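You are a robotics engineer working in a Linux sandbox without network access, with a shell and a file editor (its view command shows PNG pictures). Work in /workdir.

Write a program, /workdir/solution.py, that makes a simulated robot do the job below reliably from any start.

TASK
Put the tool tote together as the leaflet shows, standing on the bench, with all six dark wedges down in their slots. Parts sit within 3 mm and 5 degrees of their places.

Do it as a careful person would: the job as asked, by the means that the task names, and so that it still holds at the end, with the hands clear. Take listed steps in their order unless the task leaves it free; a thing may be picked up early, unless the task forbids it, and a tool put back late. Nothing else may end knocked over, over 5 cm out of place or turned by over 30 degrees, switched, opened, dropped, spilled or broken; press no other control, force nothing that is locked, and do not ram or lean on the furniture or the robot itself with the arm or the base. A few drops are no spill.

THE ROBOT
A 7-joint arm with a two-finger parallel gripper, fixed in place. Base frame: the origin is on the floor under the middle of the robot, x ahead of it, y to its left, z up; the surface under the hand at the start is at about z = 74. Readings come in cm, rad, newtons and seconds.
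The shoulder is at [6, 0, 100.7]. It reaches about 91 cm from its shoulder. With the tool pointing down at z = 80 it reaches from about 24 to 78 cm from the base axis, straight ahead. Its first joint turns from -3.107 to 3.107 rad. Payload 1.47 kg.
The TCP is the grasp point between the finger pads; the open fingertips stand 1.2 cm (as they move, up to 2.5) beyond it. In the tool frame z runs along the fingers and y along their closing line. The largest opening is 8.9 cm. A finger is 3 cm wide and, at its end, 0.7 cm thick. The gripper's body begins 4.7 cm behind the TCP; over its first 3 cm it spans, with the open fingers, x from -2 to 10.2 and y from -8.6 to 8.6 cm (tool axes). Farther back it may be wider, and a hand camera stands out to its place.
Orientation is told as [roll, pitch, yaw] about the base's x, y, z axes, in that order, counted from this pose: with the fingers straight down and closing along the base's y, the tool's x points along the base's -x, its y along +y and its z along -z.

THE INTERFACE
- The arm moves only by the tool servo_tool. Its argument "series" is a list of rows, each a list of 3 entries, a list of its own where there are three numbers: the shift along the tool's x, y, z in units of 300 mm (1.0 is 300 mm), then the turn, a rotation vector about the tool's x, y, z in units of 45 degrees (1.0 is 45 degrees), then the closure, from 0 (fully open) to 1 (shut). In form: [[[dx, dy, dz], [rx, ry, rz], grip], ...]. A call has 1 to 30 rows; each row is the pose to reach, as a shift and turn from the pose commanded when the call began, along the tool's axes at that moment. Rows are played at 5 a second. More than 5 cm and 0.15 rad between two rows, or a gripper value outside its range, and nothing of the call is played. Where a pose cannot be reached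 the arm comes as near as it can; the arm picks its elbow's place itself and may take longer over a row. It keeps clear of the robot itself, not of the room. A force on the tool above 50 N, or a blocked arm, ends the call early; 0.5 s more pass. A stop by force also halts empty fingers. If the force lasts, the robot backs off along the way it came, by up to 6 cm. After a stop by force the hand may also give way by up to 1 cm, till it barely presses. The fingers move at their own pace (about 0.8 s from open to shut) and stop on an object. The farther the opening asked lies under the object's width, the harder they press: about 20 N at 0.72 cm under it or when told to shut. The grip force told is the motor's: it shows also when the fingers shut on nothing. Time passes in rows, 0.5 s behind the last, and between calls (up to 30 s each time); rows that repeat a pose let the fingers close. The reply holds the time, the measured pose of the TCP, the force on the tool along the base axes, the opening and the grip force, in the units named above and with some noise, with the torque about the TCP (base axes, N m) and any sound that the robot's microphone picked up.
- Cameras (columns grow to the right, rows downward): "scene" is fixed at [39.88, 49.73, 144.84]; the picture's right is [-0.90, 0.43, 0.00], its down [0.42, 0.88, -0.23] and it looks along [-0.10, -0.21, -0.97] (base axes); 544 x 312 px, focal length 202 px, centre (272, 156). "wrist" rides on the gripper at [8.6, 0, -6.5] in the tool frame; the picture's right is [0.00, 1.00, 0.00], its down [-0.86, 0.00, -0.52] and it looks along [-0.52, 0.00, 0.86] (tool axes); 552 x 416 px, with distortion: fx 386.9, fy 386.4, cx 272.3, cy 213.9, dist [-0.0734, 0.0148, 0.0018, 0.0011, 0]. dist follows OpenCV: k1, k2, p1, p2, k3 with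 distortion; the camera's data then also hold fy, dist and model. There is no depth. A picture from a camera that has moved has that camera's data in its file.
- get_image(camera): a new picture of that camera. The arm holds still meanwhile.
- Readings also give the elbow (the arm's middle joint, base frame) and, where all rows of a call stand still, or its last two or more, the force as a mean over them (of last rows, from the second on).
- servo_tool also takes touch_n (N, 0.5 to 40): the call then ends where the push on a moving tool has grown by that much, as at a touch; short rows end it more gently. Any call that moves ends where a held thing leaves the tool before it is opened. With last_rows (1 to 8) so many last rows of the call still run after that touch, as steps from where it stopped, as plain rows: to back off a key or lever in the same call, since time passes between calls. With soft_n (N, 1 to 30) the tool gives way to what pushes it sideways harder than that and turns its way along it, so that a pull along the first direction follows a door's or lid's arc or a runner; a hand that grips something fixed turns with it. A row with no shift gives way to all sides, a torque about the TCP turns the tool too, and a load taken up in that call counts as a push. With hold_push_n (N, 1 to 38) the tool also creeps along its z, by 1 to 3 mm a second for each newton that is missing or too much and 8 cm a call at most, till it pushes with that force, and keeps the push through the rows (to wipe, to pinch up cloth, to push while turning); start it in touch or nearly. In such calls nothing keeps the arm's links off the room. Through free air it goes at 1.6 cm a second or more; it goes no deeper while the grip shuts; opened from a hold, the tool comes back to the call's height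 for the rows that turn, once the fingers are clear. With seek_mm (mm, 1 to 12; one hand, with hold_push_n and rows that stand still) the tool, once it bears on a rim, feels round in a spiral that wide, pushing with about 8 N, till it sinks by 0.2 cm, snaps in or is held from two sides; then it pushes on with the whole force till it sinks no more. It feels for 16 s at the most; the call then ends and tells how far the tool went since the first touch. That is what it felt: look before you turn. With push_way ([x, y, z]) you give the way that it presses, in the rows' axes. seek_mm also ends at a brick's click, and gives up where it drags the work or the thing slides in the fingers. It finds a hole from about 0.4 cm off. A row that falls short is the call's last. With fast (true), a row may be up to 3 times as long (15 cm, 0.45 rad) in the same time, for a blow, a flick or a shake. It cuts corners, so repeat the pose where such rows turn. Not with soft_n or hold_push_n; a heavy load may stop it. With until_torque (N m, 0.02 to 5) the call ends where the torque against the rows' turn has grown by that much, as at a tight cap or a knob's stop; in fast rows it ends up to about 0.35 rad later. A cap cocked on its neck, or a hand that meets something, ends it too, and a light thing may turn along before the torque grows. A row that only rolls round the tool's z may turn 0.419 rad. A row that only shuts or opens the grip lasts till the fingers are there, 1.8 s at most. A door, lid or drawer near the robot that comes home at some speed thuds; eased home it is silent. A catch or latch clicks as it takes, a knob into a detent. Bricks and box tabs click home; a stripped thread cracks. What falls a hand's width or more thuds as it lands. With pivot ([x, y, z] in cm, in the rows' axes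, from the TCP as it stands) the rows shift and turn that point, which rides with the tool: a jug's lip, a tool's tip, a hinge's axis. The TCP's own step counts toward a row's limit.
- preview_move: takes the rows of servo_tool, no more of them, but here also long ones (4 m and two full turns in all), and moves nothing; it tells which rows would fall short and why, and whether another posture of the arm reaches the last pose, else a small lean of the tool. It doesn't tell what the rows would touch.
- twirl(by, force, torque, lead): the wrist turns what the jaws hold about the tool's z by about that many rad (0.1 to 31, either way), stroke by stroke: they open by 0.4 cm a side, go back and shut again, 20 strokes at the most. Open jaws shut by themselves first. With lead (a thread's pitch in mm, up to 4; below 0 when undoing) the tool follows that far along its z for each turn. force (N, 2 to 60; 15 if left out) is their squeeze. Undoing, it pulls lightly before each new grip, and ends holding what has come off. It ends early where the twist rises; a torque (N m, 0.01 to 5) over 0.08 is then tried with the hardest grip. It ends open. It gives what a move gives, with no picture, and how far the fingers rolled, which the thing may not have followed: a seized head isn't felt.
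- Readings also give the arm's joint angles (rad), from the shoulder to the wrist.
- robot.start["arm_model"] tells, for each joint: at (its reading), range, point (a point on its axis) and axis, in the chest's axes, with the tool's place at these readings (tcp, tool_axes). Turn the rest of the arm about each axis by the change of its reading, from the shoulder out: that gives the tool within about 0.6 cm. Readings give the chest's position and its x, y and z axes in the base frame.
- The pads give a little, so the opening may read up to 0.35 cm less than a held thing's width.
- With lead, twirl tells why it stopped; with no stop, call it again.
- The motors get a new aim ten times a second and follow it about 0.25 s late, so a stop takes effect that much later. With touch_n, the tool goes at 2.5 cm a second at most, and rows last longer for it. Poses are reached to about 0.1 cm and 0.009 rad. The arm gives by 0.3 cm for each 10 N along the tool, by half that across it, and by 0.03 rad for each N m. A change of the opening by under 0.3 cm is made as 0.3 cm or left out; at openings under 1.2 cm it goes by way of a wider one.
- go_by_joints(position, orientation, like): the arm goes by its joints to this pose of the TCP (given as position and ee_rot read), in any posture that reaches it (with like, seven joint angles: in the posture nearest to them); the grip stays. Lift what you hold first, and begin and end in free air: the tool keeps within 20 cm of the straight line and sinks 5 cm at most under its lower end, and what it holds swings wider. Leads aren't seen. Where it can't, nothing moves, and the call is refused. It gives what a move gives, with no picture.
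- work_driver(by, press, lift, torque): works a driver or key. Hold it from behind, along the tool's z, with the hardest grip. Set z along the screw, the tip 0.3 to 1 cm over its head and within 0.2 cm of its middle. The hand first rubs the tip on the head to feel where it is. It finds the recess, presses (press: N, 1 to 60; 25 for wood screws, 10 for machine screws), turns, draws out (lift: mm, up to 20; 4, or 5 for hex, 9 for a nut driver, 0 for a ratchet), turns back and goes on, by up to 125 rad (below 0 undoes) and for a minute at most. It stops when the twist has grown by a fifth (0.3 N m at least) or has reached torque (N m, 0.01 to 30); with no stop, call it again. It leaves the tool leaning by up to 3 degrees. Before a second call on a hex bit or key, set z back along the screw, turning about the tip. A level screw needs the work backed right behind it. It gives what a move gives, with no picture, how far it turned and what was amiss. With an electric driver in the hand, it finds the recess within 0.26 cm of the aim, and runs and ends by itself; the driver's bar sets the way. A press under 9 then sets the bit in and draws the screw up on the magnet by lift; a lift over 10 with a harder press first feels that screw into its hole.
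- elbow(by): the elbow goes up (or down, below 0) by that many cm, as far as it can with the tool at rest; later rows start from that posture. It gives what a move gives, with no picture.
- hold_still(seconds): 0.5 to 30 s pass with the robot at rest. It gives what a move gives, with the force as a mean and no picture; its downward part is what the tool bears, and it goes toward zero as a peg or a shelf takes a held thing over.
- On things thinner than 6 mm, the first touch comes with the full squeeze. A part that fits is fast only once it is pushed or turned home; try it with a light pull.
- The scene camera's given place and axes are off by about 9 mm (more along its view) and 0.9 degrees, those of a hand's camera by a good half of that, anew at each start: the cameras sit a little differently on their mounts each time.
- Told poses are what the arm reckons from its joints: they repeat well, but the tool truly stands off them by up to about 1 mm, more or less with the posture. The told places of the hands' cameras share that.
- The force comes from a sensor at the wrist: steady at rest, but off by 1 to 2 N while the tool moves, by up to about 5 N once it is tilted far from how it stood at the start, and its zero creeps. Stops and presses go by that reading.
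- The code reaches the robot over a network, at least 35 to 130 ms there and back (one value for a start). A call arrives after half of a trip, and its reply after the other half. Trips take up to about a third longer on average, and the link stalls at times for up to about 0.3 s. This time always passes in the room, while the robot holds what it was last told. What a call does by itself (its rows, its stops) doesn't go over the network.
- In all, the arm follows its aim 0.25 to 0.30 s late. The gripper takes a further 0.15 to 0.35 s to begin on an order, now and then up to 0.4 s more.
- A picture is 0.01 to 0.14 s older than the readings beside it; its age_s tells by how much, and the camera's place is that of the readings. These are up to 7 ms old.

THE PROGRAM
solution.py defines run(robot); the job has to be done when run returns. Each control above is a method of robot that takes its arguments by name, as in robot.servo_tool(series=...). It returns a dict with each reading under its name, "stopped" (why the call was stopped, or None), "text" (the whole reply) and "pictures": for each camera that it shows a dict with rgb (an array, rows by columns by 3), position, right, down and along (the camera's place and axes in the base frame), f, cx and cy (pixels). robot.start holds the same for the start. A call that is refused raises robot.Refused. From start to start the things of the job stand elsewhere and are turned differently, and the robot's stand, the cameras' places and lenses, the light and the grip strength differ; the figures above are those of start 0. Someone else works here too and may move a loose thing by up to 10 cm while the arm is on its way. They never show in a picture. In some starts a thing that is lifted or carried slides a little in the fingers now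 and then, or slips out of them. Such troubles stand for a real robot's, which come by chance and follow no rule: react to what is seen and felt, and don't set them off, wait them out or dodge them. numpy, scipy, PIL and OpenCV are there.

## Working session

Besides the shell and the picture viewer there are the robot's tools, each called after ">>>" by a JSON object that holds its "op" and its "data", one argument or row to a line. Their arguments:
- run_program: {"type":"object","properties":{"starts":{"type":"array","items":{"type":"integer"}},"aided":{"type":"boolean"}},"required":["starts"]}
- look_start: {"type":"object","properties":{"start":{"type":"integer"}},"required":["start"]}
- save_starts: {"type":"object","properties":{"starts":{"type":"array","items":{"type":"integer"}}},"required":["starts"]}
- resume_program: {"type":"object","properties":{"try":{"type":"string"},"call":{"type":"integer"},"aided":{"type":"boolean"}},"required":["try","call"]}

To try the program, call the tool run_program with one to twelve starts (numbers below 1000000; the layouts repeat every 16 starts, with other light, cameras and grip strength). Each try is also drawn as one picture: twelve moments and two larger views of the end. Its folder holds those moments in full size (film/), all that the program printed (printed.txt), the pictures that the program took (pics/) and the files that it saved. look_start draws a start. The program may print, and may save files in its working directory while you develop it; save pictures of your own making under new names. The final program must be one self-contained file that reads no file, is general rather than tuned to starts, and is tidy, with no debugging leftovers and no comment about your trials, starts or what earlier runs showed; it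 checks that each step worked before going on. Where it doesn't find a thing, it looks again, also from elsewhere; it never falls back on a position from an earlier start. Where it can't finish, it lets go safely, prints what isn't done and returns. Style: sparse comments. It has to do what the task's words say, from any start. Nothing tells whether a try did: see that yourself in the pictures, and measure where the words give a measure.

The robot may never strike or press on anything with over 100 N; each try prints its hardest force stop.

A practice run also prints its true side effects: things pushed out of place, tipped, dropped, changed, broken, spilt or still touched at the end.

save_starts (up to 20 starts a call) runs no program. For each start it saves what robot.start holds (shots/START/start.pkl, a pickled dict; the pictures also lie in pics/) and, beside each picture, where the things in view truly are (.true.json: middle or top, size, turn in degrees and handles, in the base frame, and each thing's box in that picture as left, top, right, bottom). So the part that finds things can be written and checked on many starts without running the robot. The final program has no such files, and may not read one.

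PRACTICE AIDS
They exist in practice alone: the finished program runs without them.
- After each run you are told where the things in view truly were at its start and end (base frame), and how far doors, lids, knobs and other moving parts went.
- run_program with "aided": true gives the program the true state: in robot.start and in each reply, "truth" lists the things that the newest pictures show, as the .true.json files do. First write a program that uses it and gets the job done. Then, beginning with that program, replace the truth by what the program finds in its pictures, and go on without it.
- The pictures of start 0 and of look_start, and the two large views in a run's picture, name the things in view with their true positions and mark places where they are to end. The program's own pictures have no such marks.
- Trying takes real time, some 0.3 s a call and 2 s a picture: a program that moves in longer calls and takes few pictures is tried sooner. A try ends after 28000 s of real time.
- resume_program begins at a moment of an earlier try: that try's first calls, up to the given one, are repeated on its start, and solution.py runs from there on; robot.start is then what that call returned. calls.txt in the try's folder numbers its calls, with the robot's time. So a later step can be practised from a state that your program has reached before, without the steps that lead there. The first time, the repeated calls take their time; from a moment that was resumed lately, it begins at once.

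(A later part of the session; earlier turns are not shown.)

```bash
cd /workdir; cat tmp/dev.py; echo ------; cat tmp/ed.py; echo ------; cat tmp/ck.py; echo ------; cat tmp/L.py; echo -----; cat dev.sh build.sh; echo -----; cat tmp/t10.py
```

```text
# ======== dev wrapper
import pickle, os, time, traceback
RESUME = None
STOP_AFTER = None
MAX_TROUBLE = 2
#DEVCONF
class _R:
    def __init__(s, robot): s.robot, s.start, s.n, s.Refused = robot, robot.start, 0, robot.Refused
    def __getattr__(s, name):
        f = getattr(s.robot, name)
        def g(**k):
            s.n += 1
            o = f(**k)
            if name != 'get_image' and (o['stopped'] or 'out of reach' in o['text'] or 'sound' in o['text'].lower()):
                _log('  !', name, o['stopped'], [l for l in o['text'].split('\n') if 'reach' in l or 'ound' in l])
            return o
        return g
_LOG = []
_S = {'job': None, 'pic': 0, 'r': None}
def _log(*a):
    with open('log.txt', 'a') as f: f.write('%4d %s\n' % (_S['r'].n, ' '.join(str(x) for x in a).replace('np.float64', '')))
def _r(v, n=2): return np.round(v, n).tolist()
SH = {s.name: s for s in (BOTTOM, END, SIDE, DIVIDER, HANDLE, WEDGE, STAND, LEAFLET)}
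class _P(pickle.Pickler):
    def persistent_id(s, o): return o.name if isinstance(o, Shape) else 'robot' if isinstance(o, _R) else None
class _U(pickle.Unpickler):
    def persistent_load(s, i): return _S['r'] if i == 'robot' else SH[i]
    def find_class(s, m, n): return globals()[n] if n in ('Job', 'Arm', 'Thing', 'Seat', 'Camera', 'View', 'Plan') else super().find_class(m, n)
def _state(o): return {k: v for k, v in o.__dict__.items()}
def _save(name):
    j = _S['job']; d = _state(j); a = _state(j.arm); a['reply'] = {k: v for k, v in a['reply'].items() if k != 'pictures'}
    a['camera'] = _state(a['camera']); d['arm'] = a
    objs = j.things + [s for st in j.steps for s in st]
    class P(_P):
        def persistent_id(s, o):
            if isinstance(o, (Thing, Seat)): return 'obj%d' % objs.index(o)
            return _P.persistent_id(s, o)
    P(open(name, 'wb')).dump((d, [_state(o) for o in objs]))
def _load(name, n_things=16):
    objs = {}
    class U(_U):
        def persistent_load(s, i):
            if i.startswith('obj'): return objs.setdefault(int(i[3:]), object.__new__(Thing))
            return _U.persistent_load(s, i)
    d, states = U(open(name, 'rb')).load()
    for k, st in enumerate(states):
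        o = objs.setdefault(k, object.__new__(Thing)); o.__dict__.update(st)
        if 'gates' in st: o.__class__ = Seat
    j = object.__new__(Job); a = object.__new__(Arm); a.__dict__.update(d['arm']); c = Camera(); c.__dict__.update(a.camera); a.camera = c
    j.__dict__.update(d); j.arm = a
    return j
def _overlay(j, v):
    im = cv2.resize(v.image[..., ::-1].astype(np.uint8), None, fx=2, fy=2, interpolation=cv2.INTER_CUBIC)
    for t in j.things:
        for p in (v.project(carry(t.T, t.shape.edges[v.visible(t, j.things)]))[0] * 2 + .5).round().astype(int):
            im[p[1]:p[1] + 2, p[0]:p[0] + 2] = (0, 0, 255) if t.lost else (255, 0, 255) if t is j.held else (255, 255, 0) if t in j.tote() else (0, 255, 0)
    return im
def _wrap(cls, name, before=None, after=None):
    old = getattr(cls, name)
    def f(self, *a, **k):
        if before: before(self, *a, **k)
        o = old(self, *a, **k)
        if after: after(self, o, *a, **k)
        return o
    setattr(cls, name, f)
def _after_look(j, v):
    n = _S['r'].n
    cv2.imwrite('L%04d.jpg' % n, _overlay(j, v), [1, 85]); _save('K%04d.pkl' % n)
    msg = ''
    if j.held:
        f = Fit([j.held], [v], j.things, IN_HAND / 100, v.tool, (2, 2)); h = j.hold @ _S.get('hold0', np.eye(4))
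        msg = 'held %.2f/%d d%s r%s' % (f.score, f.count, _r(h[:3, 3]), _r(rotvec(h), 3))
        s = _S.get('seat')
        if s:
            left = j.depth_left(s, j.held); w = j.place_of(s, left); leads = [-14 * s.way + 0.8 * Z] if s.shape is HANDLE else s.leads
            msg += ' left %.2f miss %s rot %s' % (left, _r((carry(j.held.T, leads) - carry(w, leads)) @ j.bottom.T[:3, :3] * 10, 1), _r(rotvec(j.held.T @ inv(w)) @ j.bottom.T[:3, :3], 3))
    f = Fit(j.tote(), [v], j.things, IN_PLAY / 100, None, (2, 2))
    _log('look', msg, 'tote %.2f/%d' % (f.score, f.count), _r(j.bottom.T[:3, 3]), [_r(rotvec(t.T @ inv(j.bottom.T @ t.seat.T)) @ j.bottom.T[:3, 1], 3) for t in j.tote() if t.shape is END and len(j.tote()) > 10] or '', [t.shape.name for t in j.things if t.lost] or '')
def _before_next(j):
    seats = j.open_seats()
    _S['seat'] = None; _save('S%04d.pkl' % _S['r'].n)
    done = sum(bool(s.thing) for st in j.steps for s in st)
    _log('== next', seats[0].shape.name, 'done', done, 'clock', j.arm.reply.get('clock'), 'cpu', round(time.process_time()))
    if STOP_AFTER is not None and done >= STOP_AFTER: raise SystemExit
def _before_take(j, p):
    _S['hold0'] = p.G
    _log('take', p.thing.shape.name, _r(p.thing.middle, 1), 'G', _r(p.G[:3, 3]), 'tilt', _r(tilts(p.thing.T @ p.twin @ p.grip)), 'w', p.width, 'goal', _r(p.goal if np.ndim(p.goal) == 0 else p.goal[:3, 3], 1))
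_wrap(Lookout, 'look', None, _after_look)
_wrap(Job, 'do_next', _before_next)
def _before_free(j):
    if _S.get('troubles', 0) > MAX_TROUBLE: raise SystemExit
_wrap(Job, 'free_hand', _before_free)
_wrap(Job, 'take', _before_take, lambda j, o, p: _log('  opening', j.arm.opening))
_wrap(Job, 'insert', lambda j, s, u: _S.update(seat=s))
_wrap(Job, 'align', lambda j, s, g, n: _log('align', g, n))
_wrap(Job, 'creep', lambda j, *a: _S.update(n0=_S['r'].n, F=[]), lambda j, o, *a: _log('  creep', o, 'steps', _S['r'].n - _S['n0'] - 1, 'of', a[1], 'F', [_r(-f @ a[0], 1) for f, g in _S['F']], [_r(-g @ a[0], 1) for f, g in _S['F']]))
_wrap(Arm, 'follow', None, lambda a, o, *x, **k: _S.setdefault('F', []).append((a.felt, np.array(a.reply['ft_force']))))
_wrap(Job, 'check', None, lambda j, o, s, t, *a: _log('check', bool(s.thing), t.lost, _r((inv(j.bottom.T @ s.T) @ t.T)[:3, 3]), _r(rotvec(inv(j.bottom.T @ s.T) @ t.T), 3)))
_wrap(Job, 'press', lambda j, *a: _log('press'))
_wrap(Job, 'set_down', lambda j, *a: _log('set_down'))
_wrap(Job, 'feed', lambda j, s, l: _log('feed', _r(l)))
_wrap(Arm, 'force', None, lambda a, o: _S.get('seat') and _S['seat'].shape is HANDLE and _log('  force', _r(o @ _S['job'].bottom.T[:3, :3]), _r(np.array(a.reply['wrist_torque']) @ _S['job'].bottom.T[:3, :3])))
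_wrap(Job, 'advance', lambda j, s, l: _log('advance', _r(l)))
_wrap(Job, 'inspect', lambda j: _log('inspect'), lambda j, o: _log('  inspected', len(j.tote())))
_wrap(Lookout, 'find_again', lambda j, t: _log('find', t.shape.name, _r(t.middle, 1)), lambda j, o, t: _log('  found', _r(t.middle, 1), 'up', _r(t.T[2, :3])))
_wrap(Lookout, 'survey', None, lambda j, o: _log('survey', len(j.things), 'level', _r(j.level), 'cam', _r(j.arm.camera.offset[:3, 3])))
_oi = Trouble.__init__
Trouble.__init__ = lambda s, m: (_log('TROUBLE', m), _oi(s, m), _S.update(troubles=_S.get('troubles', 0) + (3 if 'not to be seen' in m else 1)))[1]
_run = run
def run(robot):
    r = _S['r'] = _R(robot)
    try:
        if RESUME:
            r.n = int(RESUME[-8:-4]); j = _S['job'] = _load(RESUME); j.assemble(); j.stand_clear()
        else:
            _wrap(Job, '__init__', None, lambda j, o, rb: _S.update(job=j)); _run(r)
    except SystemExit: pass
    except Exception: _log(traceback.format_exc()); print(traceback.format_exc()[-400:])
    j = _S['job']; print('seated', sum(bool(s.thing) for st in j.steps for s in st), 'cpu', round(time.process_time()))
------
def sub(f,a,b,n=1):
    s=open(f).read(); assert s.count(a)>=1,(f,a); open(f,'w').write(s.replace(a,b) if n==0 else s.replace(a,b,n))
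def between(f,a,b,new):
    s=open(f).read(); i=s.index(a); k=s.index(b,i) if b else len(s); open(f,'w').write(s[:i]+new+s[k:])
G,V,A,B,L,P,J,D='src/10_geom.py','src/20_vision.py','src/30_arm.py','src/40_bench.py','src/45_lookout.py','src/50_plan.py','src/60_job.py','tmp/dev.py'
------
# load checkpoints and pictures of a run
import sys,glob,json,os
src=open('/workdir/solution.py').read(); exec(src)
from PIL import Image
class _Fake: n=0
_S['r']=_Fake(); _log=lambda *a:print(*a)
def rundir(k): return glob.glob('/workdir/runs/%s*'%k)[0]
def job(k,n):
    d=rundir(k); f='%s/K%04d.pkl'%(d,n)
    return _load(f if os.path.exists(f) else '%s/S%04d.pkl'%(d,n))
def picfiles(k):
    d=rundir(k); calls=[l.split() for l in open(d+'/calls.txt')]
    ns=[int(c[0]) for c in calls if 'get_image' in c]; fs=sorted(glob.glob(d+'/pics/*.png'),key=lambda f:int(os.path.basename(f).split('_')[0]))
    return dict(zip(ns[::-1],fs[::-1]))
def view(k,n,j,opening=None):
    f=picfiles(k)[n]; p=json.load(open(f[:-4]+'.json')); p['rgb']=np.asarray(Image.open(f).convert('RGB'))
    return View(p,j.arm.camera,j.arm.opening if opening is None else opening)
------
import sys,cv2,glob,numpy as np
d=glob.glob('runs/%s*'%sys.argv[1])[0]; ims=[cv2.imread('%s/L%04d.jpg'%(d,int(n))) for n in sys.argv[2:]]
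if len(ims)>1: ims=[cv2.resize(i,None,fx=.72,fy=.72,interpolation=cv2.INTER_AREA) for i in ims]; ims+=[ims[0]*0]*(len(ims)%2); ims=[np.hstack(ims[i:i+2]) for i in range(0,len(ims),2)]
cv2.imwrite('tmp/v.png',np.vstack(ims))
-----
#!/bin/bash
# dev.sh "python config"
cd /workdir; sed "s|^#DEVCONF|$1|" tmp/dev.py > tmp/dev_built.py; ./build.sh tmp/dev_built.py; python3 -c "import ast;ast.parse(open('solution.py').read())"
#!/bin/bash
cd /workdir; cat src/[1-9]*.py > solution.py; cp solution.py tmp/sol.py
for f in "$@"; do cat $f >> solution.py; done
-----
# offline planning on the true layouts
from sol import *
from lay import layout
import pickle,sys,time
LE={2:(70.5,60.1,-51),4:(61.1,57.5,-38),8:(77.5,49.4,-40),9:(77.9,-10.4,-91),12:(55.6,58.6,-37),0:(64.6,62.8,-50),1:(76.8,57.9,-48)}
class Rb: pass
class Sim(Job):
    def inspect(s): pass
    def take(s,p):
        s.p=p; p.thing.T=p.thing.T@p.twin; s.arm.T=p.thing.T@p.grip; s.width=p.width; s.held,s.hold,s.width=p.thing,inv(p.G),p.width
    def set_down(s,T):
        s.route(shift(1.2*Z)@T@inv(s.hold),s.width)
        s.out.append('MOVE %s t%.1f'%(s.held.shape.name,tilts(s.arm.T))); s.held.T=T; s.held=None
        if sum('MOVE' in o for o in s.out[-8:])==8: raise KeyError('loop')
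    def slide(s,T): s.out.append('SLIDE %s %.2f'%((inv(s.bottom.T)@T)[:2,3].round(1),rotvec(inv(s.bottom.T)@T)[2])); s.bottom.T=T; s.held=None
    def insert(s,seat,until):
        if not s.engaged(seat,s.held): s.route(s.approach(seat)@inv(s.hold),s.width)
        until=0 if seat.shape is WEDGE else until; t=s.held
        t.T=s.place_of(seat,until); s.out.append('%s%s%s'%(seat.shape.name[:3],' t%.1f'%tilts(t.T@s.p.G) if tilts(t.T@s.p.G)>.01 and seat.step!=1 else '',' %.1f'%until if until else '')); s.held=None
        if until==0: seat.thing,t.seat=t,seat
def make(k):
    r=Rb(); r.start=pickle.load(open(f'shots/{k}/start.pkl','rb')); j=Sim(r); j.things=layout(k); j.bottom=j.of(BOTTOM)[0]; j.out=[]
    if k in LE and not j.of(LEAFLET): j.things.append(Thing(LEAFLET,shift(*LE[k][:2],74)@spin(np.radians(LE[k][2])*Z)))
    j.set_outline(np.concatenate([carry(t.T,t.shape.hull) for t in j.things])); return j
if __name__=='__main__':
  for k in map(int,sys.argv[1:]):
    j=make(k); t0=time.time()
    try: j.assemble()
    except (Trouble,KeyError) as e: j.out.append('FAIL %s'%e)
    print(k,round(time.time()-t0),'; '.join(j.out),flush=True)
```

```bash
cd /workdir; ls runs | tail -8; ls shots | head -60 | tr '\n' ' '
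```

```text
020_start11
020_start12
021_start12
022_start12
023_start33
023_start34
023_start39
023_start45
0 1 10 100 101 102 103 104 105 106 107 108 109 11 110 111 112 113 114 115 116 117 118 119 12 13 14 15 2 3 4 5 6 7 8 9 
```

```bash
cd /workdir; sed -n '1,$p' runs/023_start34/log.txt | cut -c1-190 | awk 'NR>=95 && NR<=260' | grep -v "force" | head -150
```

```text
 252 advance 1.0
 254 look held 0.83/44 d[0.99, 0.01, 0.78] r[-0.007, -0.367, 0.001] left 0.91 miss [[-7.1, -0.6, 1.4]] rot [-0.009, 0.366, 0.001] tote 0.91/150 [46.39, 47.92, 73.92]  
 261   creep False steps 6 of 13 F [-0.7, -0.7, -0.7, -0.8, -0.7, 0.5, 2.7] [-0.6, -0.6, -0.8, -0.9, -0.6, 1.0, 2.8]
 262 look held 0.75/34 d[0.99, 0.02, 0.78] r[-0.008, -0.367, 0.001] left 0.50 miss [[-6.7, -0.3, 1.4]] rot [-0.008, 0.371, 0.004] tote 0.91/135 [46.35, 47.92, 73.89]  
 265 look  tote 0.90/167 [46.37, 48.0, 73.89]  
 265 check True False [-0.02, -0.01, -0.0] [-0.0, -0.0, -0.0]
 265 == next wedge done 3 clock 492.7 cpu 78
 265 take wedge [17.6, 57.4, 76.0] G [1.66, 0.0, 4.77] tilt 0.26 w 2.4 goal 0.7
 269 look  tote 0.56/24 [46.37, 48.0, 73.88]  
 272 look held 0.76/41 d[-0.06, 0.02, 0.04] r[-0.001, -0.003, 0.0] tote 0.00/0 [46.37, 48.0, 73.88]  
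 272   opening 2.39
 275 look held 0.75/66 d[-0.05, 0.03, 0.04] r[-0.002, -0.004, 0.0] left 2.90 miss [[16.8, 0.4, 0.0]] rot [0.001, -0.005, 0.003] tote 0.91/202 [46.29, 47.92, 73.89]  
 275 align 2.2 (0, 0)
 277 look held 0.48/66 d[-0.04, 0.02, 0.04] r[-0.001, -0.004, -0.0] left 2.36 miss [[0.6, 1.9, 0.0]] rot [0.0, -0.003, -0.001] tote 0.86/244 [46.35, 47.93, 73.94]  
 279 look held 0.47/66 d[-0.05, 0.03, 0.04] r[-0.002, -0.004, -0.0] left 2.52 miss [[-0.1, -0.3, 0.0]] rot [0.002, -0.003, -0.004] tote 0.86/249 [46.32, 47.92, 73.93]  
 287   creep True steps 7 of 7 F [-1.1, -1.0, -0.9, -0.9, -0.9, -1.0, -1.0, -0.9] [-1.2, -1.1, -0.9, -0.9, -0.9, -1.1, -1.0, -0.9]
 288 look held 0.54/66 d[-0.05, 0.02, 0.03] r[-0.001, -0.004, -0.0] left 1.80 miss [[0.1, -0.1, 0.0]] rot [0.003, -0.004, -0.005] tote 0.88/235 [46.32, 47.95, 73.93]  
 288 advance 1.0
 290 look held 0.47/44 d[-0.04, 0.01, 0.04] r[-0.0, -0.004, -0.0] left 0.95 miss [[-0.4, 0.0, 0.0]] rot [0.004, 0.001, 0.007] tote 0.86/200 [46.27, 47.98, 73.91]  
 294   creep False steps 3 of 13 F [-1.6, -1.1, -1.0, 0.5] [-1.7, -0.9, -1.0, 0.5]
 295 look held 0.40/41 d[-0.06, 0.01, 0.03] r[-0.0, -0.004, 0.0] left 0.77 miss [[-0.5, 0.1, 0.0]] rot [0.003, 0.001, 0.009] tote 0.86/174 [46.27, 47.97, 73.92]  
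 298 look  tote 0.88/210 [46.28, 47.99, 73.86]  ['wedge']
 298 check True False [-0.02, 0.01, 0.0] [-0.0, 0.0, 0.0]
 298 == next wedge done 4 clock 548.8 cpu 84
 298 take wedge [54.5, 16.3, 76.0] G [1.66, 0.0, 4.77] tilt 0.26 w 2.4 goal 0.7
 303 look  tote 0.38/24 [46.28, 47.99, 73.88]  
 306 look held 0.74/66 d[-0.11, 0.01, 0.01] r[-0.0, 0.002, -0.0] tote 0.00/0 [46.28, 47.99, 73.88]  
 306   opening 2.39
 309 look held 0.55/66 d[-0.11, 0.01, -0.0] r[-0.001, 0.0, -0.0] left 3.01 miss [[-16.3, 0.7, 0.0]] rot [0.001, -0.008, -0.006] tote 0.91/161 [46.3, 48.03, 73.93]  
 309 align 2.2 (0, 0)
 311 look held 0.52/42 d[-0.06, 0.03, 0.01] r[-0.001, -0.001, -0.0] left 2.57 miss [[-1.0, -0.3, 0.0]] rot [-0.003, 0.002, -0.001] tote 0.89/191 [46.26, 48.01, 73.89]  
 313 look held 0.45/42 d[-0.06, 0.01, 0.01] r[-0.001, -0.001, -0.0] left 2.49 miss [[-0.7, -0.2, 0.0]] rot [0.005, -0.003, 0.0] tote 0.90/191 [46.28, 48.11, 73.9]  
 321   creep True steps 7 of 7 F [-0.7, -0.7, -0.7, -0.7, -0.6, -0.6, -0.5, -0.6] [-0.7, -0.7, -0.8, -0.9, -0.7, -0.4, -0.7, -0.5]
 322 look held 0.44/66 d[-0.04, 0.01, 0.02] r[-0.001, 0.0, -0.0] left 1.76 miss [[-1.0, 0.1, 0.0]] rot [0.005, -0.001, -0.0] tote 0.88/178 [46.29, 48.13, 73.88]  
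 322 advance 1.0
 324 look held 0.60/44 d[0.14, 0.01, 0.3] r[-0.0, -0.166, -0.0] left 0.88 miss [[5.7, 0.0, 0.3]] rot [0.005, -0.167, -0.001] tote 0.84/156 [46.28, 48.12, 73.89]  
 329   creep False steps 4 of 13 F [-0.6, -0.6, 0.1, 1.3, 3.3] [-0.6, -0.5, -0.3, 1.7, 3.2]
 330 look held 0.50/39 d[0.15, 0.01, 0.31] r[-0.001, -0.165, -0.0] left 0.78 miss [[5.1, 0.1, 0.3]] rot [0.0, -0.168, 0.002] tote 0.82/148 [46.31, 48.16, 73.89]  
 333 look  tote 0.82/180 [46.38, 48.13, 73.95]  
 333 check True False [-0.0, -0.02, 0.0] [0.0, -0.0, 0.0]
 333 == next wedge done 5 clock 609.2 cpu 90
 333 take wedge [61.3, 13.7, 76.0] G [1.66, 0.0, 4.77] tilt 0.26 w 2.4 goal 0.7
 336 look  tote 0.00/0 [46.38, 48.13, 73.88]  
 339 look held 0.81/66 d[-0.06, -0.01, -0.01] r[0.001, -0.001, -0.0] tote 0.00/0 [46.38, 48.13, 73.88]  
 339   opening 2.39
 343 look held 0.61/66 d[-0.06, -0.0, -0.02] r[0.0, -0.002, 0.0] left 3.03 miss [[-17.3, -0.9, 0.0]] rot [0.002, -0.003, 0.0] tote 0.85/166 [46.3, 48.04, 73.9]  
 343 align 2.2 (0, 0)
 345 look held 0.64/66 d[-0.04, 0.0, -0.02] r[-0.0, -0.002, -0.0] left 2.47 miss [[-1.5, 0.2, 0.0]] rot [-0.001, -0.001, -0.003] tote 0.91/200 [46.29, 48.04, 73.89]  
 347 look held 0.56/42 d[-0.04, 0.0, -0.02] r[-0.0, -0.001, -0.0] left 2.43 miss [[0.0, -0.2, 0.0]] rot [-0.001, 0.001, -0.001] tote 0.92/202 [46.37, 48.04, 73.94]  
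 354   creep True steps 6 of 6 F [-0.6, -0.5, -0.7, -0.5, -0.5, -0.5, -0.5] [-0.7, -0.5, -0.7, -0.4, -0.5, -0.5, -0.4]
 355 look held 0.55/42 d[-0.04, -0.0, -0.02] r[0.0, -0.001, 0.0] left 1.86 miss [[-0.0, -0.3, 0.0]] rot [-0.002, 0.001, -0.001] tote 0.90/194 [46.37, 48.05, 73.9]  
 355 advance 1.0
 357 look held 0.65/20 d[-0.05, -0.0, -0.02] r[0.0, -0.002, -0.0] left 0.94 miss [[0.6, 0.0, 0.0]] rot [-0.001, 0.001, 0.0] tote 0.88/165 [46.37, 48.03, 73.9]  
 361   creep False steps 3 of 13 F [-0.6, -0.6, 0.8, 2.9] [-0.7, -0.4, 1.5, 2.3]
 362 look held 0.49/18 d[-0.05, 0.0, -0.02] r[0.0, -0.002, -0.0] left 0.83 miss [[0.5, -0.1, 0.0]] rot [-0.002, -0.002, -0.0] tote 0.87/163 [46.4, 48.04, 73.91]  
 365 look  tote 0.87/185 [46.36, 48.0, 73.84]  
 365 check True False [0.0, -0.02, 0.0] [0.0, -0.0, -0.0]
 365 == next side done 6 clock 658.5 cpu 94
 365 take side [72.2, 22.2, 76.6] G [-1.3, 0.0, 4.85] tilt 0.0 w 1.2 goal 0.0
 369 look  tote 0.00/0 [46.36, 48.0, 73.88]  
 372 look held 0.83/91 d[0.06, 0.0, 0.01] r[-0.0, 0.003, 0.002] tote 0.00/0 [46.36, 48.0, 73.88]  
 372   opening 1.2
 376 look held 0.83/91 d[0.07, -0.0, 0.0] r[0.0, 0.003, 0.001] left 10.93 miss [[-2.9, 4.7, -0.3], [-2.9, 4.6, 0.3]] rot [0.002, 0.003, 0.0] tote 0.94/137 [46.22, 48.08, 73.89]  
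 376 align 9.85 (0, 0)
 378 look held 0.84/91 d[0.07, -0.0, 0.01] r[0.0, 0.003, 0.001] left 10.07 miss [[-1.2, -0.5, 0.1], [-1.2, 0.1, -0.1]] rot [-0.002, -0.001, -0.003] tote 0.94/140 [46.22, 48.06, 73.88]  
 380 look held 0.83/91 d[0.06, -0.0, 0.01] r[0.0, 0.003, 0.001] left 10.13 miss [[-0.3, -0.2, 0.1], [-0.3, -0.9, -0.1]] rot [0.001, -0.001, 0.003] tote 0.94/139 [46.21, 48.07, 73.88]  
 382 look held 0.82/91 d[0.07, -0.0, 0.0] r[0.0, 0.003, 0.001] left 10.14 miss [[-0.1, 0.2, -0.3], [-0.1, 0.4, 0.3]] rot [0.002, 0.003, -0.001] tote 0.94/140 [46.24, 48.04, 73.88]  
 384 look held 0.83/91 d[0.06, -0.0, 0.0] r[0.0, 0.003, 0.001] left 10.14 miss [[-0.0, -0.5, 0.2], [-0.0, 0.4, -0.2]] rot [0.001, -0.002, -0.004] tote 0.94/140 [46.22, 48.03, 73.88]  
 386 look held 0.83/91 d[0.06, -0.0, 0.0] r[0.0, 0.003, 0.001] left 10.16 miss [[0.1, -0.6, 0.2], [0.1, -0.3, -0.2]] rot [-0.0, -0.002, -0.002] tote 0.94/140 [46.23, 48.02, 73.88]  
 394   creep True steps 7 of 7 F [-1.2, -1.2, -1.2, -1.1, -1.2, -1.1, -1.3, -1.2] [-1.1, -1.2, -1.2, -1.0, -1.2, -1.0, -1.3, -0.9]
 395 look held 0.82/91 d[0.06, -0.0, 0.01] r[0.0, 0.003, 0.001] left 9.46 miss [[-0.2, -0.3, 0.2], [-0.2, -0.1, -0.2]] rot [0.0, -0.002, -0.001] tote 0.94/137 [46.22, 48.03, 73.88]  
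 395 advance 0.3
 397 look held 0.83/91 d[0.07, -0.0, 0.0] r[0.0, 0.003, 0.001] left 7.46 miss [[-0.2, -0.1, 0.2], [-0.2, -0.3, -0.2]] rot [0.0, -0.002, 0.001] tote 0.93/137 [46.26, 48.03, 73.88]  
 399 look held 0.83/90 d[0.06, -0.0, 0.0] r[-0.001, 0.005, 0.0] left 2.46 miss [[-0.2, 0.3, 0.1], [-0.2, -0.4, -0.1]] rot [0.001, -0.001, 0.003] tote 0.93/73 [46.25, 48.05, 73.88]  
 401 look held 0.81/89 d[0.04, -0.0, 0.0] r[-0.001, 0.005, 0.0] left 0.29 miss [[0.3, -0.1, -0.0], [0.3, -0.8, 0.0]] rot [0.001, 0.0, 0.003] tote 0.87/45 [46.25, 48.05, 73.88]  
 407   creep False steps 5 of 6 F [-0.9, -1.0, -1.1, -0.2, -0.0, 3.4] [-0.9, -1.0, -1.1, -0.0, -0.0, 3.6]
 408 look held 0.82/89 d[0.05, -0.0, 0.0] r[-0.001, 0.005, 0.0] left 0.00 miss [[0.3, 0.0, -0.3], [0.3, -0.7, 0.3]] rot [0.002, 0.003, 0.003] tote 0.84/39 [46.25, 48.05, 73.88]  
 411 look  tote 0.94/164 [46.24, 48.1, 73.9]  
 411 check True False [0.02, 0.03, 0.0] [0.0, 0.0, -0.001]
 411 == next side done 7 clock 735.9 cpu 101
 411 take side [24.5, 70.8, 76.6] G [-0.47, 0.0, 3.24] tilt 0.26 w 1.2 goal [59.7, 25.5, 73.9]
 415 look  tote 0.00/0 [46.24, 48.1, 73.88]  
 418 look held 0.89/97 d[-0.11, 0.01, -0.04] r[0.0, -0.003, 0.0] tote 0.00/0 [46.24, 48.1, 73.88]  
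 418   opening 1.2
 418 set_down
 422 look held 0.87/97 d[-0.11, 0.01, -0.05] r[-0.002, -0.004, -0.001] tote 0.00/0 [46.24, 48.1, 73.88]  
 431   creep False steps 7 of 18 F [-0.7, -0.8, -0.8, -0.7, -0.9, -0.7, -0.7, 1.0] [-0.7, -0.7, -0.8, -0.8, -0.8, -0.6, -0.7, 0.9]
 434 look  tote 0.40/3 [46.24, 48.1, 73.88]  
 434 == next side done 7 clock 789.9 cpu 102
 434 take side [59.7, 25.4, 76.6] G [-1.3, 0.0, 4.85] tilt 0.0 w 1.2 goal 0.0
 436 look  tote 0.50/4 [46.24, 48.1, 73.88]  
 439 look held 0.82/88 d[0.01, 0.0, -0.12] r[0.0, -0.001, 0.002] tote 0.00/0 [46.24, 48.1, 73.88]  
 439   opening 1.2
 443 look held 0.82/90 d[0.03, -0.0, -0.1] r[0.0, -0.004, -0.0] left 10.91 miss [[0.3, -6.4, -0.2], [0.3, -4.4, 0.2]] rot [-0.003, 0.002, -0.01] tote 0.89/163 [46.32, 47.94, 73.9]  
 443 align 9.85 (0, 0)
 445 look held 0.83/90 d[0.03, -0.0, -0.1] r[0.0, -0.003, 0.0] left 10.07 miss [[-1.7, 1.1, 0.2], [-1.7, 2.2, -0.2]] rot [0.002, -0.002, -0.005] tote 0.93/184 [46.33, 48.0, 73.87]  
 447 look held 0.83/90 d[0.03, -0.0, -0.1] r[0.0, -0.004, 0.0] left 10.13 miss [[-0.5, -1.0, 0.1], [-0.5, -0.8, -0.1]] rot [-0.001, -0.001, -0.001] tote 0.93/180 [46.34, 48.0, 73.92]  
 449 look held 0.83/90 d[0.04, -0.0, -0.1] r[0.0, -0.003, 0.0] left 10.14 miss [[-0.5, 0.2, -0.4], [-0.5, -0.4, 0.4]] rot [-0.003, 0.004, 0.003] tote 0.94/181 [46.33, 47.98, 73.9]  
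 451 look held 0.83/90 d[0.03, -0.0, -0.1] r[0.0, -0.003, 0.0] left 10.18 miss [[-0.7, -0.0, -0.4], [-0.7, 0.9, 0.4]] rot [-0.001, 0.004, -0.004] tote 0.95/184 [46.35, 47.97, 73.9]  
 453 look held 0.82/89 d[0.03, -0.0, -0.1] r[0.0, -0.003, 0.0] left 10.12 miss [[-0.3, -0.1, 0.0], [-0.3, 0.1, -0.0]] rot [0.0, -0.0, -0.001] tote 0.94/183 [46.36, 47.96, 73.91]  
 461   creep True steps 7 of 7 F [-0.9, -0.9, -1.0, -1.1, -1.1, -1.1, -1.1, -1.0] [-0.8, -0.9, -1.0, -1.0, -1.0, -0.9, -1.1, -1.0]
 462 look held 0.81/90 d[0.04, -0.0, -0.1] r[0.0, -0.003, 0.0] left 9.45 miss [[-0.2, -0.4, 0.1], [-0.2, -0.1, -0.1]] rot [0.0, -0.001, -0.001] tote 0.93/178 [46.34, 47.96, 73.9]  
 462 advance 0.3
 464 look held 0.84/90 d[0.04, -0.0, -0.1] r[0.0, -0.004, 0.001] left 7.42 miss [[-0.1, -0.4, 0.0], [-0.1, 0.1, -0.0]] rot [0.001, -0.0, -0.003] tote 0.92/139 [46.37, 47.94, 73.91]  
 466 look held 0.85/89 d[0.04, -0.01, -0.11] r[0.0, -0.002, 0.002] left 2.49 miss [[0.5, -0.4, 0.2], [0.5, -0.1, -0.2]] rot [0.0, -0.001, -0.001] tote 0.93/58 [46.39, 47.92, 73.9]  
 468 look held 0.87/89 d[0.05, -0.0, -0.11] r[0.0, -0.002, 0.001] left 0.25 miss [[0.5, -0.1, 0.2], [0.5, 0.0, -0.2]] rot [0.0, -0.002, -0.001] tote 0.78/35 [46.39, 47.92, 73.88]  
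 474   creep False steps 5 of 6 F [-1.0, -1.2, -1.2, -1.3, 0.4, 2.9] [-0.9, -1.1, -1.1, -1.3, 0.9, 3.2]
 475 look held 0.86/90 d[0.05, -0.0, -0.11] r[0.001, -0.002, 0.001] left -0.02 miss [[0.4, -0.5, 0.1], [0.4, -0.5, -0.1]] rot [-0.0, -0.001, -0.0] tote 0.74/34 [46.39, 47.92, 73.88]  
 478 look  tote 0.93/191 [46.38, 47.95, 73.9]  
 478 check True False [0.03, -0.0, -0.0] [-0.0, -0.0, -0.001]
 478 == next divider done 8 clock 858.0 cpu 109
 478 take divider [17.0, 49.7, 75.9] G [-0.0, 0.0, 2.85] tilt 0.0 w 1.2 goal 0.0
 482 look  tote 0.00/0 [46.38, 47.95, 73.88]  
 485 look held 0.79/126 d[-0.08, 0.0, -0.13] r[0.001, -0.0, 0.0] tote 0.00/0 [46.38, 47.95, 73.88]  
 485   opening 1.2
 489 look held 0.81/126 d[-0.08, 0.0, -0.12] r[0.0, 0.001, -0.0] left 4.83 miss [[-5.8, -0.1, -0.1], [-6.5, -0.1, 0.1]] rot [-0.002, -0.003, -0.007] tote 0.79/396 [46.38, 47.94, 73.94]  
 489 align 4.0 (0, 0)
 491 look held 0.90/126 d[-0.07, 0.0, -0.13] r[-0.0, 0.001, -0.0] left 4.30 miss [[-1.5, -0.1, -0.0], [-2.2, -0.1, 0.0]] rot [-0.0, 0.001, -0.006] tote 0.80/402 [46.38, 47.95, 73.92]  
 493 look held 0.92/126 d[-0.07, 0.0, -0.13] r[-0.0, 0.001, -0.0] left 4.28 miss [[-0.3, -0.3, -0.0], [-0.4, -0.3, 0.0]] rot [-0.001, -0.001, -0.001] tote 0.83/340 [46.37, 47.94, 73.92]  
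 495 look held 0.91/126 d[-0.07, 0.0, -0.13] r[0.0, 0.002, -0.0] left 4.29 miss [[-0.9, -0.1, -0.1], [-1.0, -0.1, 0.1]] rot [-0.001, 0.002, -0.001] tote 0.81/365 [46.38, 47.95, 73.91]  
 497 look held 0.91/126 d[-0.07, 0.0, -0.13] r[0.0, 0.001, -0.0] left 4.22 miss [[-0.8, -0.0, 0.0], [-0.7, 0.0, -0.0]] rot [0.001, 0.003, 0.0] tote 0.84/338 [46.39, 47.94, 73.91]  
 499 look held 0.92/126 d[-0.07, 0.0, -0.13] r[-0.0, 0.001, -0.0] left 4.26 miss [[-0.9, -0.1, 0.0], [-1.2, -0.1, -0.0]] rot [0.0, -0.002, -0.003] tote 0.81/365 [46.37, 47.94, 73.92]  
 501 look held 0.91/126 d[-0.07, 0.0, -0.13] r[-0.0, 0.002, -0.0] left 4.29 miss [[-0.3, 0.1, -0.2], [-0.5, 0.1, 0.2]] rot [-0.004, 0.0, -0.001] tote 0.85/364 [46.36, 47.95, 73.91]  
 509   creep True steps 7 of 7 F [-1.0, -0.8, -0.8, -0.8, -0.8, -0.1, -0.1, -1.0] [-1.1, -0.7, -0.8, -0.9, -0.7, 0.0, -1.0, -1.2]
 510 look held 0.93/118 d[-0.07, 0.0, -0.13] r[-0.0, 0.002, -0.0] left 3.58 miss [[0.1, -0.3, 0.1], [0.0, -0.3, -0.1]] rot [0.001, 0.001, -0.001] tote 0.83/354 [46.37, 47.96, 73.91]  
 510 advance 0.3
 512 look held 0.91/88 d[-0.07, 0.0, -0.13] r[-0.0, 0.001, -0.0] left 1.65 miss [[0.1, -0.4, 0.1], [0.1, -0.4, -0.1]] rot [0.001, 0.001, -0.0] tote 0.86/238 [46.36, 47.95, 73.9]  
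 514 look held 0.86/65 d[-0.07, 0.0, -0.13] r[0.0, 0.001, 0.0] left 0.26 miss [[0.1, 0.1, 0.1], [0.1, 0.1, -0.1]] rot [0.002, 0.0, -0.0] tote 0.88/184 [46.35, 47.92, 73.9]  
 519   creep False steps 4 of 6 F [-0.9, -0.8, -0.8, -0.1, 1.6] [-0.8, -0.9, -0.8, -0.1, 2.1]
 520 look held 0.85/60 d[-0.08, 0.0, -0.13] r[0.0, 0.001, -0.0] left 0.02 miss [[0.1, -0.4, -0.0], [0.1, -0.4, 0.0]] rot [-0.001, -0.0, -0.0] tote 0.86/174 [46.35, 47.94, 73.89]  
 523 look  tote 0.86/389 [46.35, 47.93, 73.91]  
 523 check True False [-0.02, -0.05, -0.0] [0.0, 0.0, 0.007]
 523 == next divider done 9 clock 941.2 cpu 118
 523 take divider [78.3, 4.8, 75.9] G [-3.8, 0.0, 2.85] tilt 0.0 w 1.2 goal [62.7, 15.0, 73.9]
 527 look  tote 0.00/0 [46.35, 47.93, 73.88]  
 530 look held 0.00/0 d[-0.05, 0.0, -0.13] r[0.0, 0.0, 0.0] tote 0.00/0 [46.35, 47.93, 73.88]  
 530   opening 1.2
 530 set_down
 533 look held 0.00/0 d[-0.05, 0.0, -0.13] r[0.0, 0.0, 0.0] tote 0.00/0 [46.35, 47.93, 73.88]  
 542   creep False steps 7 of 18 F [-1.0, -1.0, -1.0, -1.0, -1.1, -1.1, -1.0, 0.1] [-1.2, -1.1, -0.9, -1.1, -1.0, -1.0, -1.0, 0.2]
 545 look  tote 0.00/0 [46.35, 47.93, 73.88]  
 545 == next divider done 9 clock 986.1 cpu 121
 545 take divider [62.7, 15.0, 75.9] G [-0.0, 0.0, 2.85] tilt 0.0 w 1.2 goal 0.0
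 549 look  tote 0.00/0 [46.35, 47.93, 73.88]  
 552 look held 0.86/128 d[0.01, 0.01, -0.14] r[-0.001, 0.004, 0.001] tote 0.00/0 [46.35, 47.93, 73.88]  
 552   opening 1.2
 556 look held 0.81/128 d[-0.01, 0.0, -0.12] r[0.001, 0.002, -0.001] left 4.80 miss [[3.3, 0.8, 0.2], [3.5, 0.8, -0.2]] rot [0.004, -0.0, 0.002] tote 0.82/406 [46.39, 47.97, 73.93]  
 556 align 4.0 (0, 0)
 558 look held 0.77/128 d[0.0, 0.0, -0.13] r[0.0, 0.003, -0.0] left 4.27 miss [[-1.4, -0.4, -0.4], [-2.0, -0.4, 0.4]] rot [-0.007, -0.001, -0.006] tote 0.81/386 [46.35, 47.96, 73.91]  
 560 look held 0.79/128 d[0.0, 0.0, -0.13] r[0.0, 0.002, -0.0] left 4.32 miss [[-0.2, 0.6, 0.4], [-0.1, 0.7, -0.4]] rot [0.008, -0.001, 0.001] tote 0.81/386 [46.35, 47.96, 73.92]  
```

```bash
cd /workdir; for d in runs/023_*; do echo $d $(wc -l < $d/calls.txt) $(ls -lt --time-style=+%T $d/L*.jpg | awk 'NR==1{a=$6} END{print $6, a}') $(tail -1 $d/calls.txt | cut -c1-60); done; grep -n "TROUBLE\|  !" runs/023_start33/log.txt runs/022_start12/log.txt runs/023_start39/log.txt | cut -c1-170 | grep -v "push on the tool\|touch" | head -40; python3 -V
```

```text
runs/023_start33 739 17:37:55 18:00:59 739 1426.7 s get_image
runs/023_start34 790 17:36:40 18:04:21 790 1413.5 s servo_tool
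runs/023_start39 1355 17:37:59 18:33:26 1355 2425.6 s servo_tool
runs/023_start45 329 17:37:13 17:46:59 329 639.7 s get_image
runs/023_start33/log.txt:252: 633   ! servo_tool stopped in row 7: the held thing left the tool; the commanded pose is now the measured one []
runs/023_start33/log.txt:253: 634 TROUBLE the handle bar slipped out
runs/023_start33/log.txt:259: 645   ! servo_tool stopped in row 9: the force on the tool changed by as much as was asked; the commanded pose now lies on the row's line, a
runs/023_start33/log.txt:260: 646 TROUBLE the fingers met something
runs/023_start33/log.txt:298: 727   ! servo_tool stopped in row 4: the force on the tool changed by as much as was asked; the commanded pose now lies on the row's line, a
runs/023_start33/log.txt:309: 739 TROUBLE no handle bar can be brought to its place
runs/023_start33/log.txt:311: 739 TROUBLE no handle bar can be brought to its place
runs/023_start33/log.txt:313: 739 TROUBLE no handle bar can be brought to its place
runs/023_start33/log.txt:315: 739 TROUBLE no handle bar can be brought to its place
runs/022_start12/log.txt:8: 513   ! servo_tool stopped in row 19: the held thing left the tool; the commanded pose is now the measured one []
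runs/022_start12/log.txt:10: 514 TROUBLE the handle bar slipped out
runs/022_start12/log.txt:139: 741   ! servo_tool stopped in row 5: the force on the tool changed by as much as was asked; the commanded pose now lies on the row's line, a
runs/022_start12/log.txt:140: 743 TROUBLE stopped on the way
runs/022_start12/log.txt:142: 745   ! servo_tool stopped in row 3: the force on the tool changed by as much as was asked; the commanded pose now lies on the row's line, a
runs/022_start12/log.txt:143: 747 TROUBLE stopped on the way
runs/022_start12/log.txt:145: 749   ! servo_tool stopped in row 3: the force on the tool changed by as much as was asked; the commanded pose now lies on the row's line, a
runs/022_start12/log.txt:146: 751 TROUBLE stopped on the way
runs/022_start12/log.txt:148: 753   ! servo_tool stopped in row 4: the force on the tool changed by as much as was asked; the commanded pose now lies on the row's line, a
runs/022_start12/log.txt:149: 755 TROUBLE stopped on the way
runs/022_start12/log.txt:151: 757   ! servo_tool stopped in row 4: the force on the tool changed by as much as was asked; the commanded pose now lies on the row's line, a
runs/022_start12/log.txt:152: 759 TROUBLE stopped on the way
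runs/022_start12/log.txt:154: 761   ! servo_tool stopped in row 4: the force on the tool changed by as much as was asked; the commanded pose now lies on the row's line, a
runs/022_start12/log.txt:155: 763 TROUBLE stopped on the way
runs/022_start12/log.txt:157: 765   ! servo_tool stopped in row 4: the force on the tool changed by as much as was asked; the commanded pose now lies on the row's line, a
runs/022_start12/log.txt:158: 767 TROUBLE stopped on the way
runs/022_start12/log.txt:160: 769   ! servo_tool stopped in row 4: the force on the tool changed by as much as was asked; the commanded pose now lies on the row's line, a
runs/022_start12/log.txt:161: 771 TROUBLE stopped on the way
runs/022_start12/log.txt:163: 773   ! servo_tool stopped in row 4: the force on the tool changed by as much as was asked; the commanded pose now lies on the row's line, a
runs/022_start12/log.txt:164: 775 TROUBLE stopped on the way
runs/022_start12/log.txt:166: 777   ! servo_tool stopped in row 4: the force on the tool changed by as much as was asked; the commanded pose now lies on the row's line, a
runs/022_start12/log.txt:167: 779 TROUBLE stopped on the way
runs/022_start12/log.txt:169: 781   ! servo_tool stopped in row 4: the force on the tool changed by as much as was asked; the commanded pose now lies on the row's line, a
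runs/022_start12/log.txt:170: 783 TROUBLE stopped on the way
runs/022_start12/log.txt:172: 785   ! servo_tool stopped in row 4: the force on the tool changed by as much as was asked; the commanded pose now lies on the row's line, a
runs/022_start12/log.txt:173: 787 TROUBLE stopped on the way
runs/022_start12/log.txt:175: 789   ! servo_tool stopped in row 4: the force on the tool changed by as much as was asked; the commanded pose now lies on the row's line, a
runs/022_start12/log.txt:176: 791 TROUBLE stopped on the way
runs/022_start12/log.txt:178: 793   ! servo_tool stopped in row 4: the force on the tool changed by as much as was asked; the commanded pose now lies on the row's line, a
runs/022_start12/log.txt:179: 795 TROUBLE stopped on the way
runs/022_start12/log.txt:181: 797   ! servo_tool stopped in row 4: the force on the tool changed by as much as was asked; the commanded pose now lies on the row's line, a
Python 3.13.15
```

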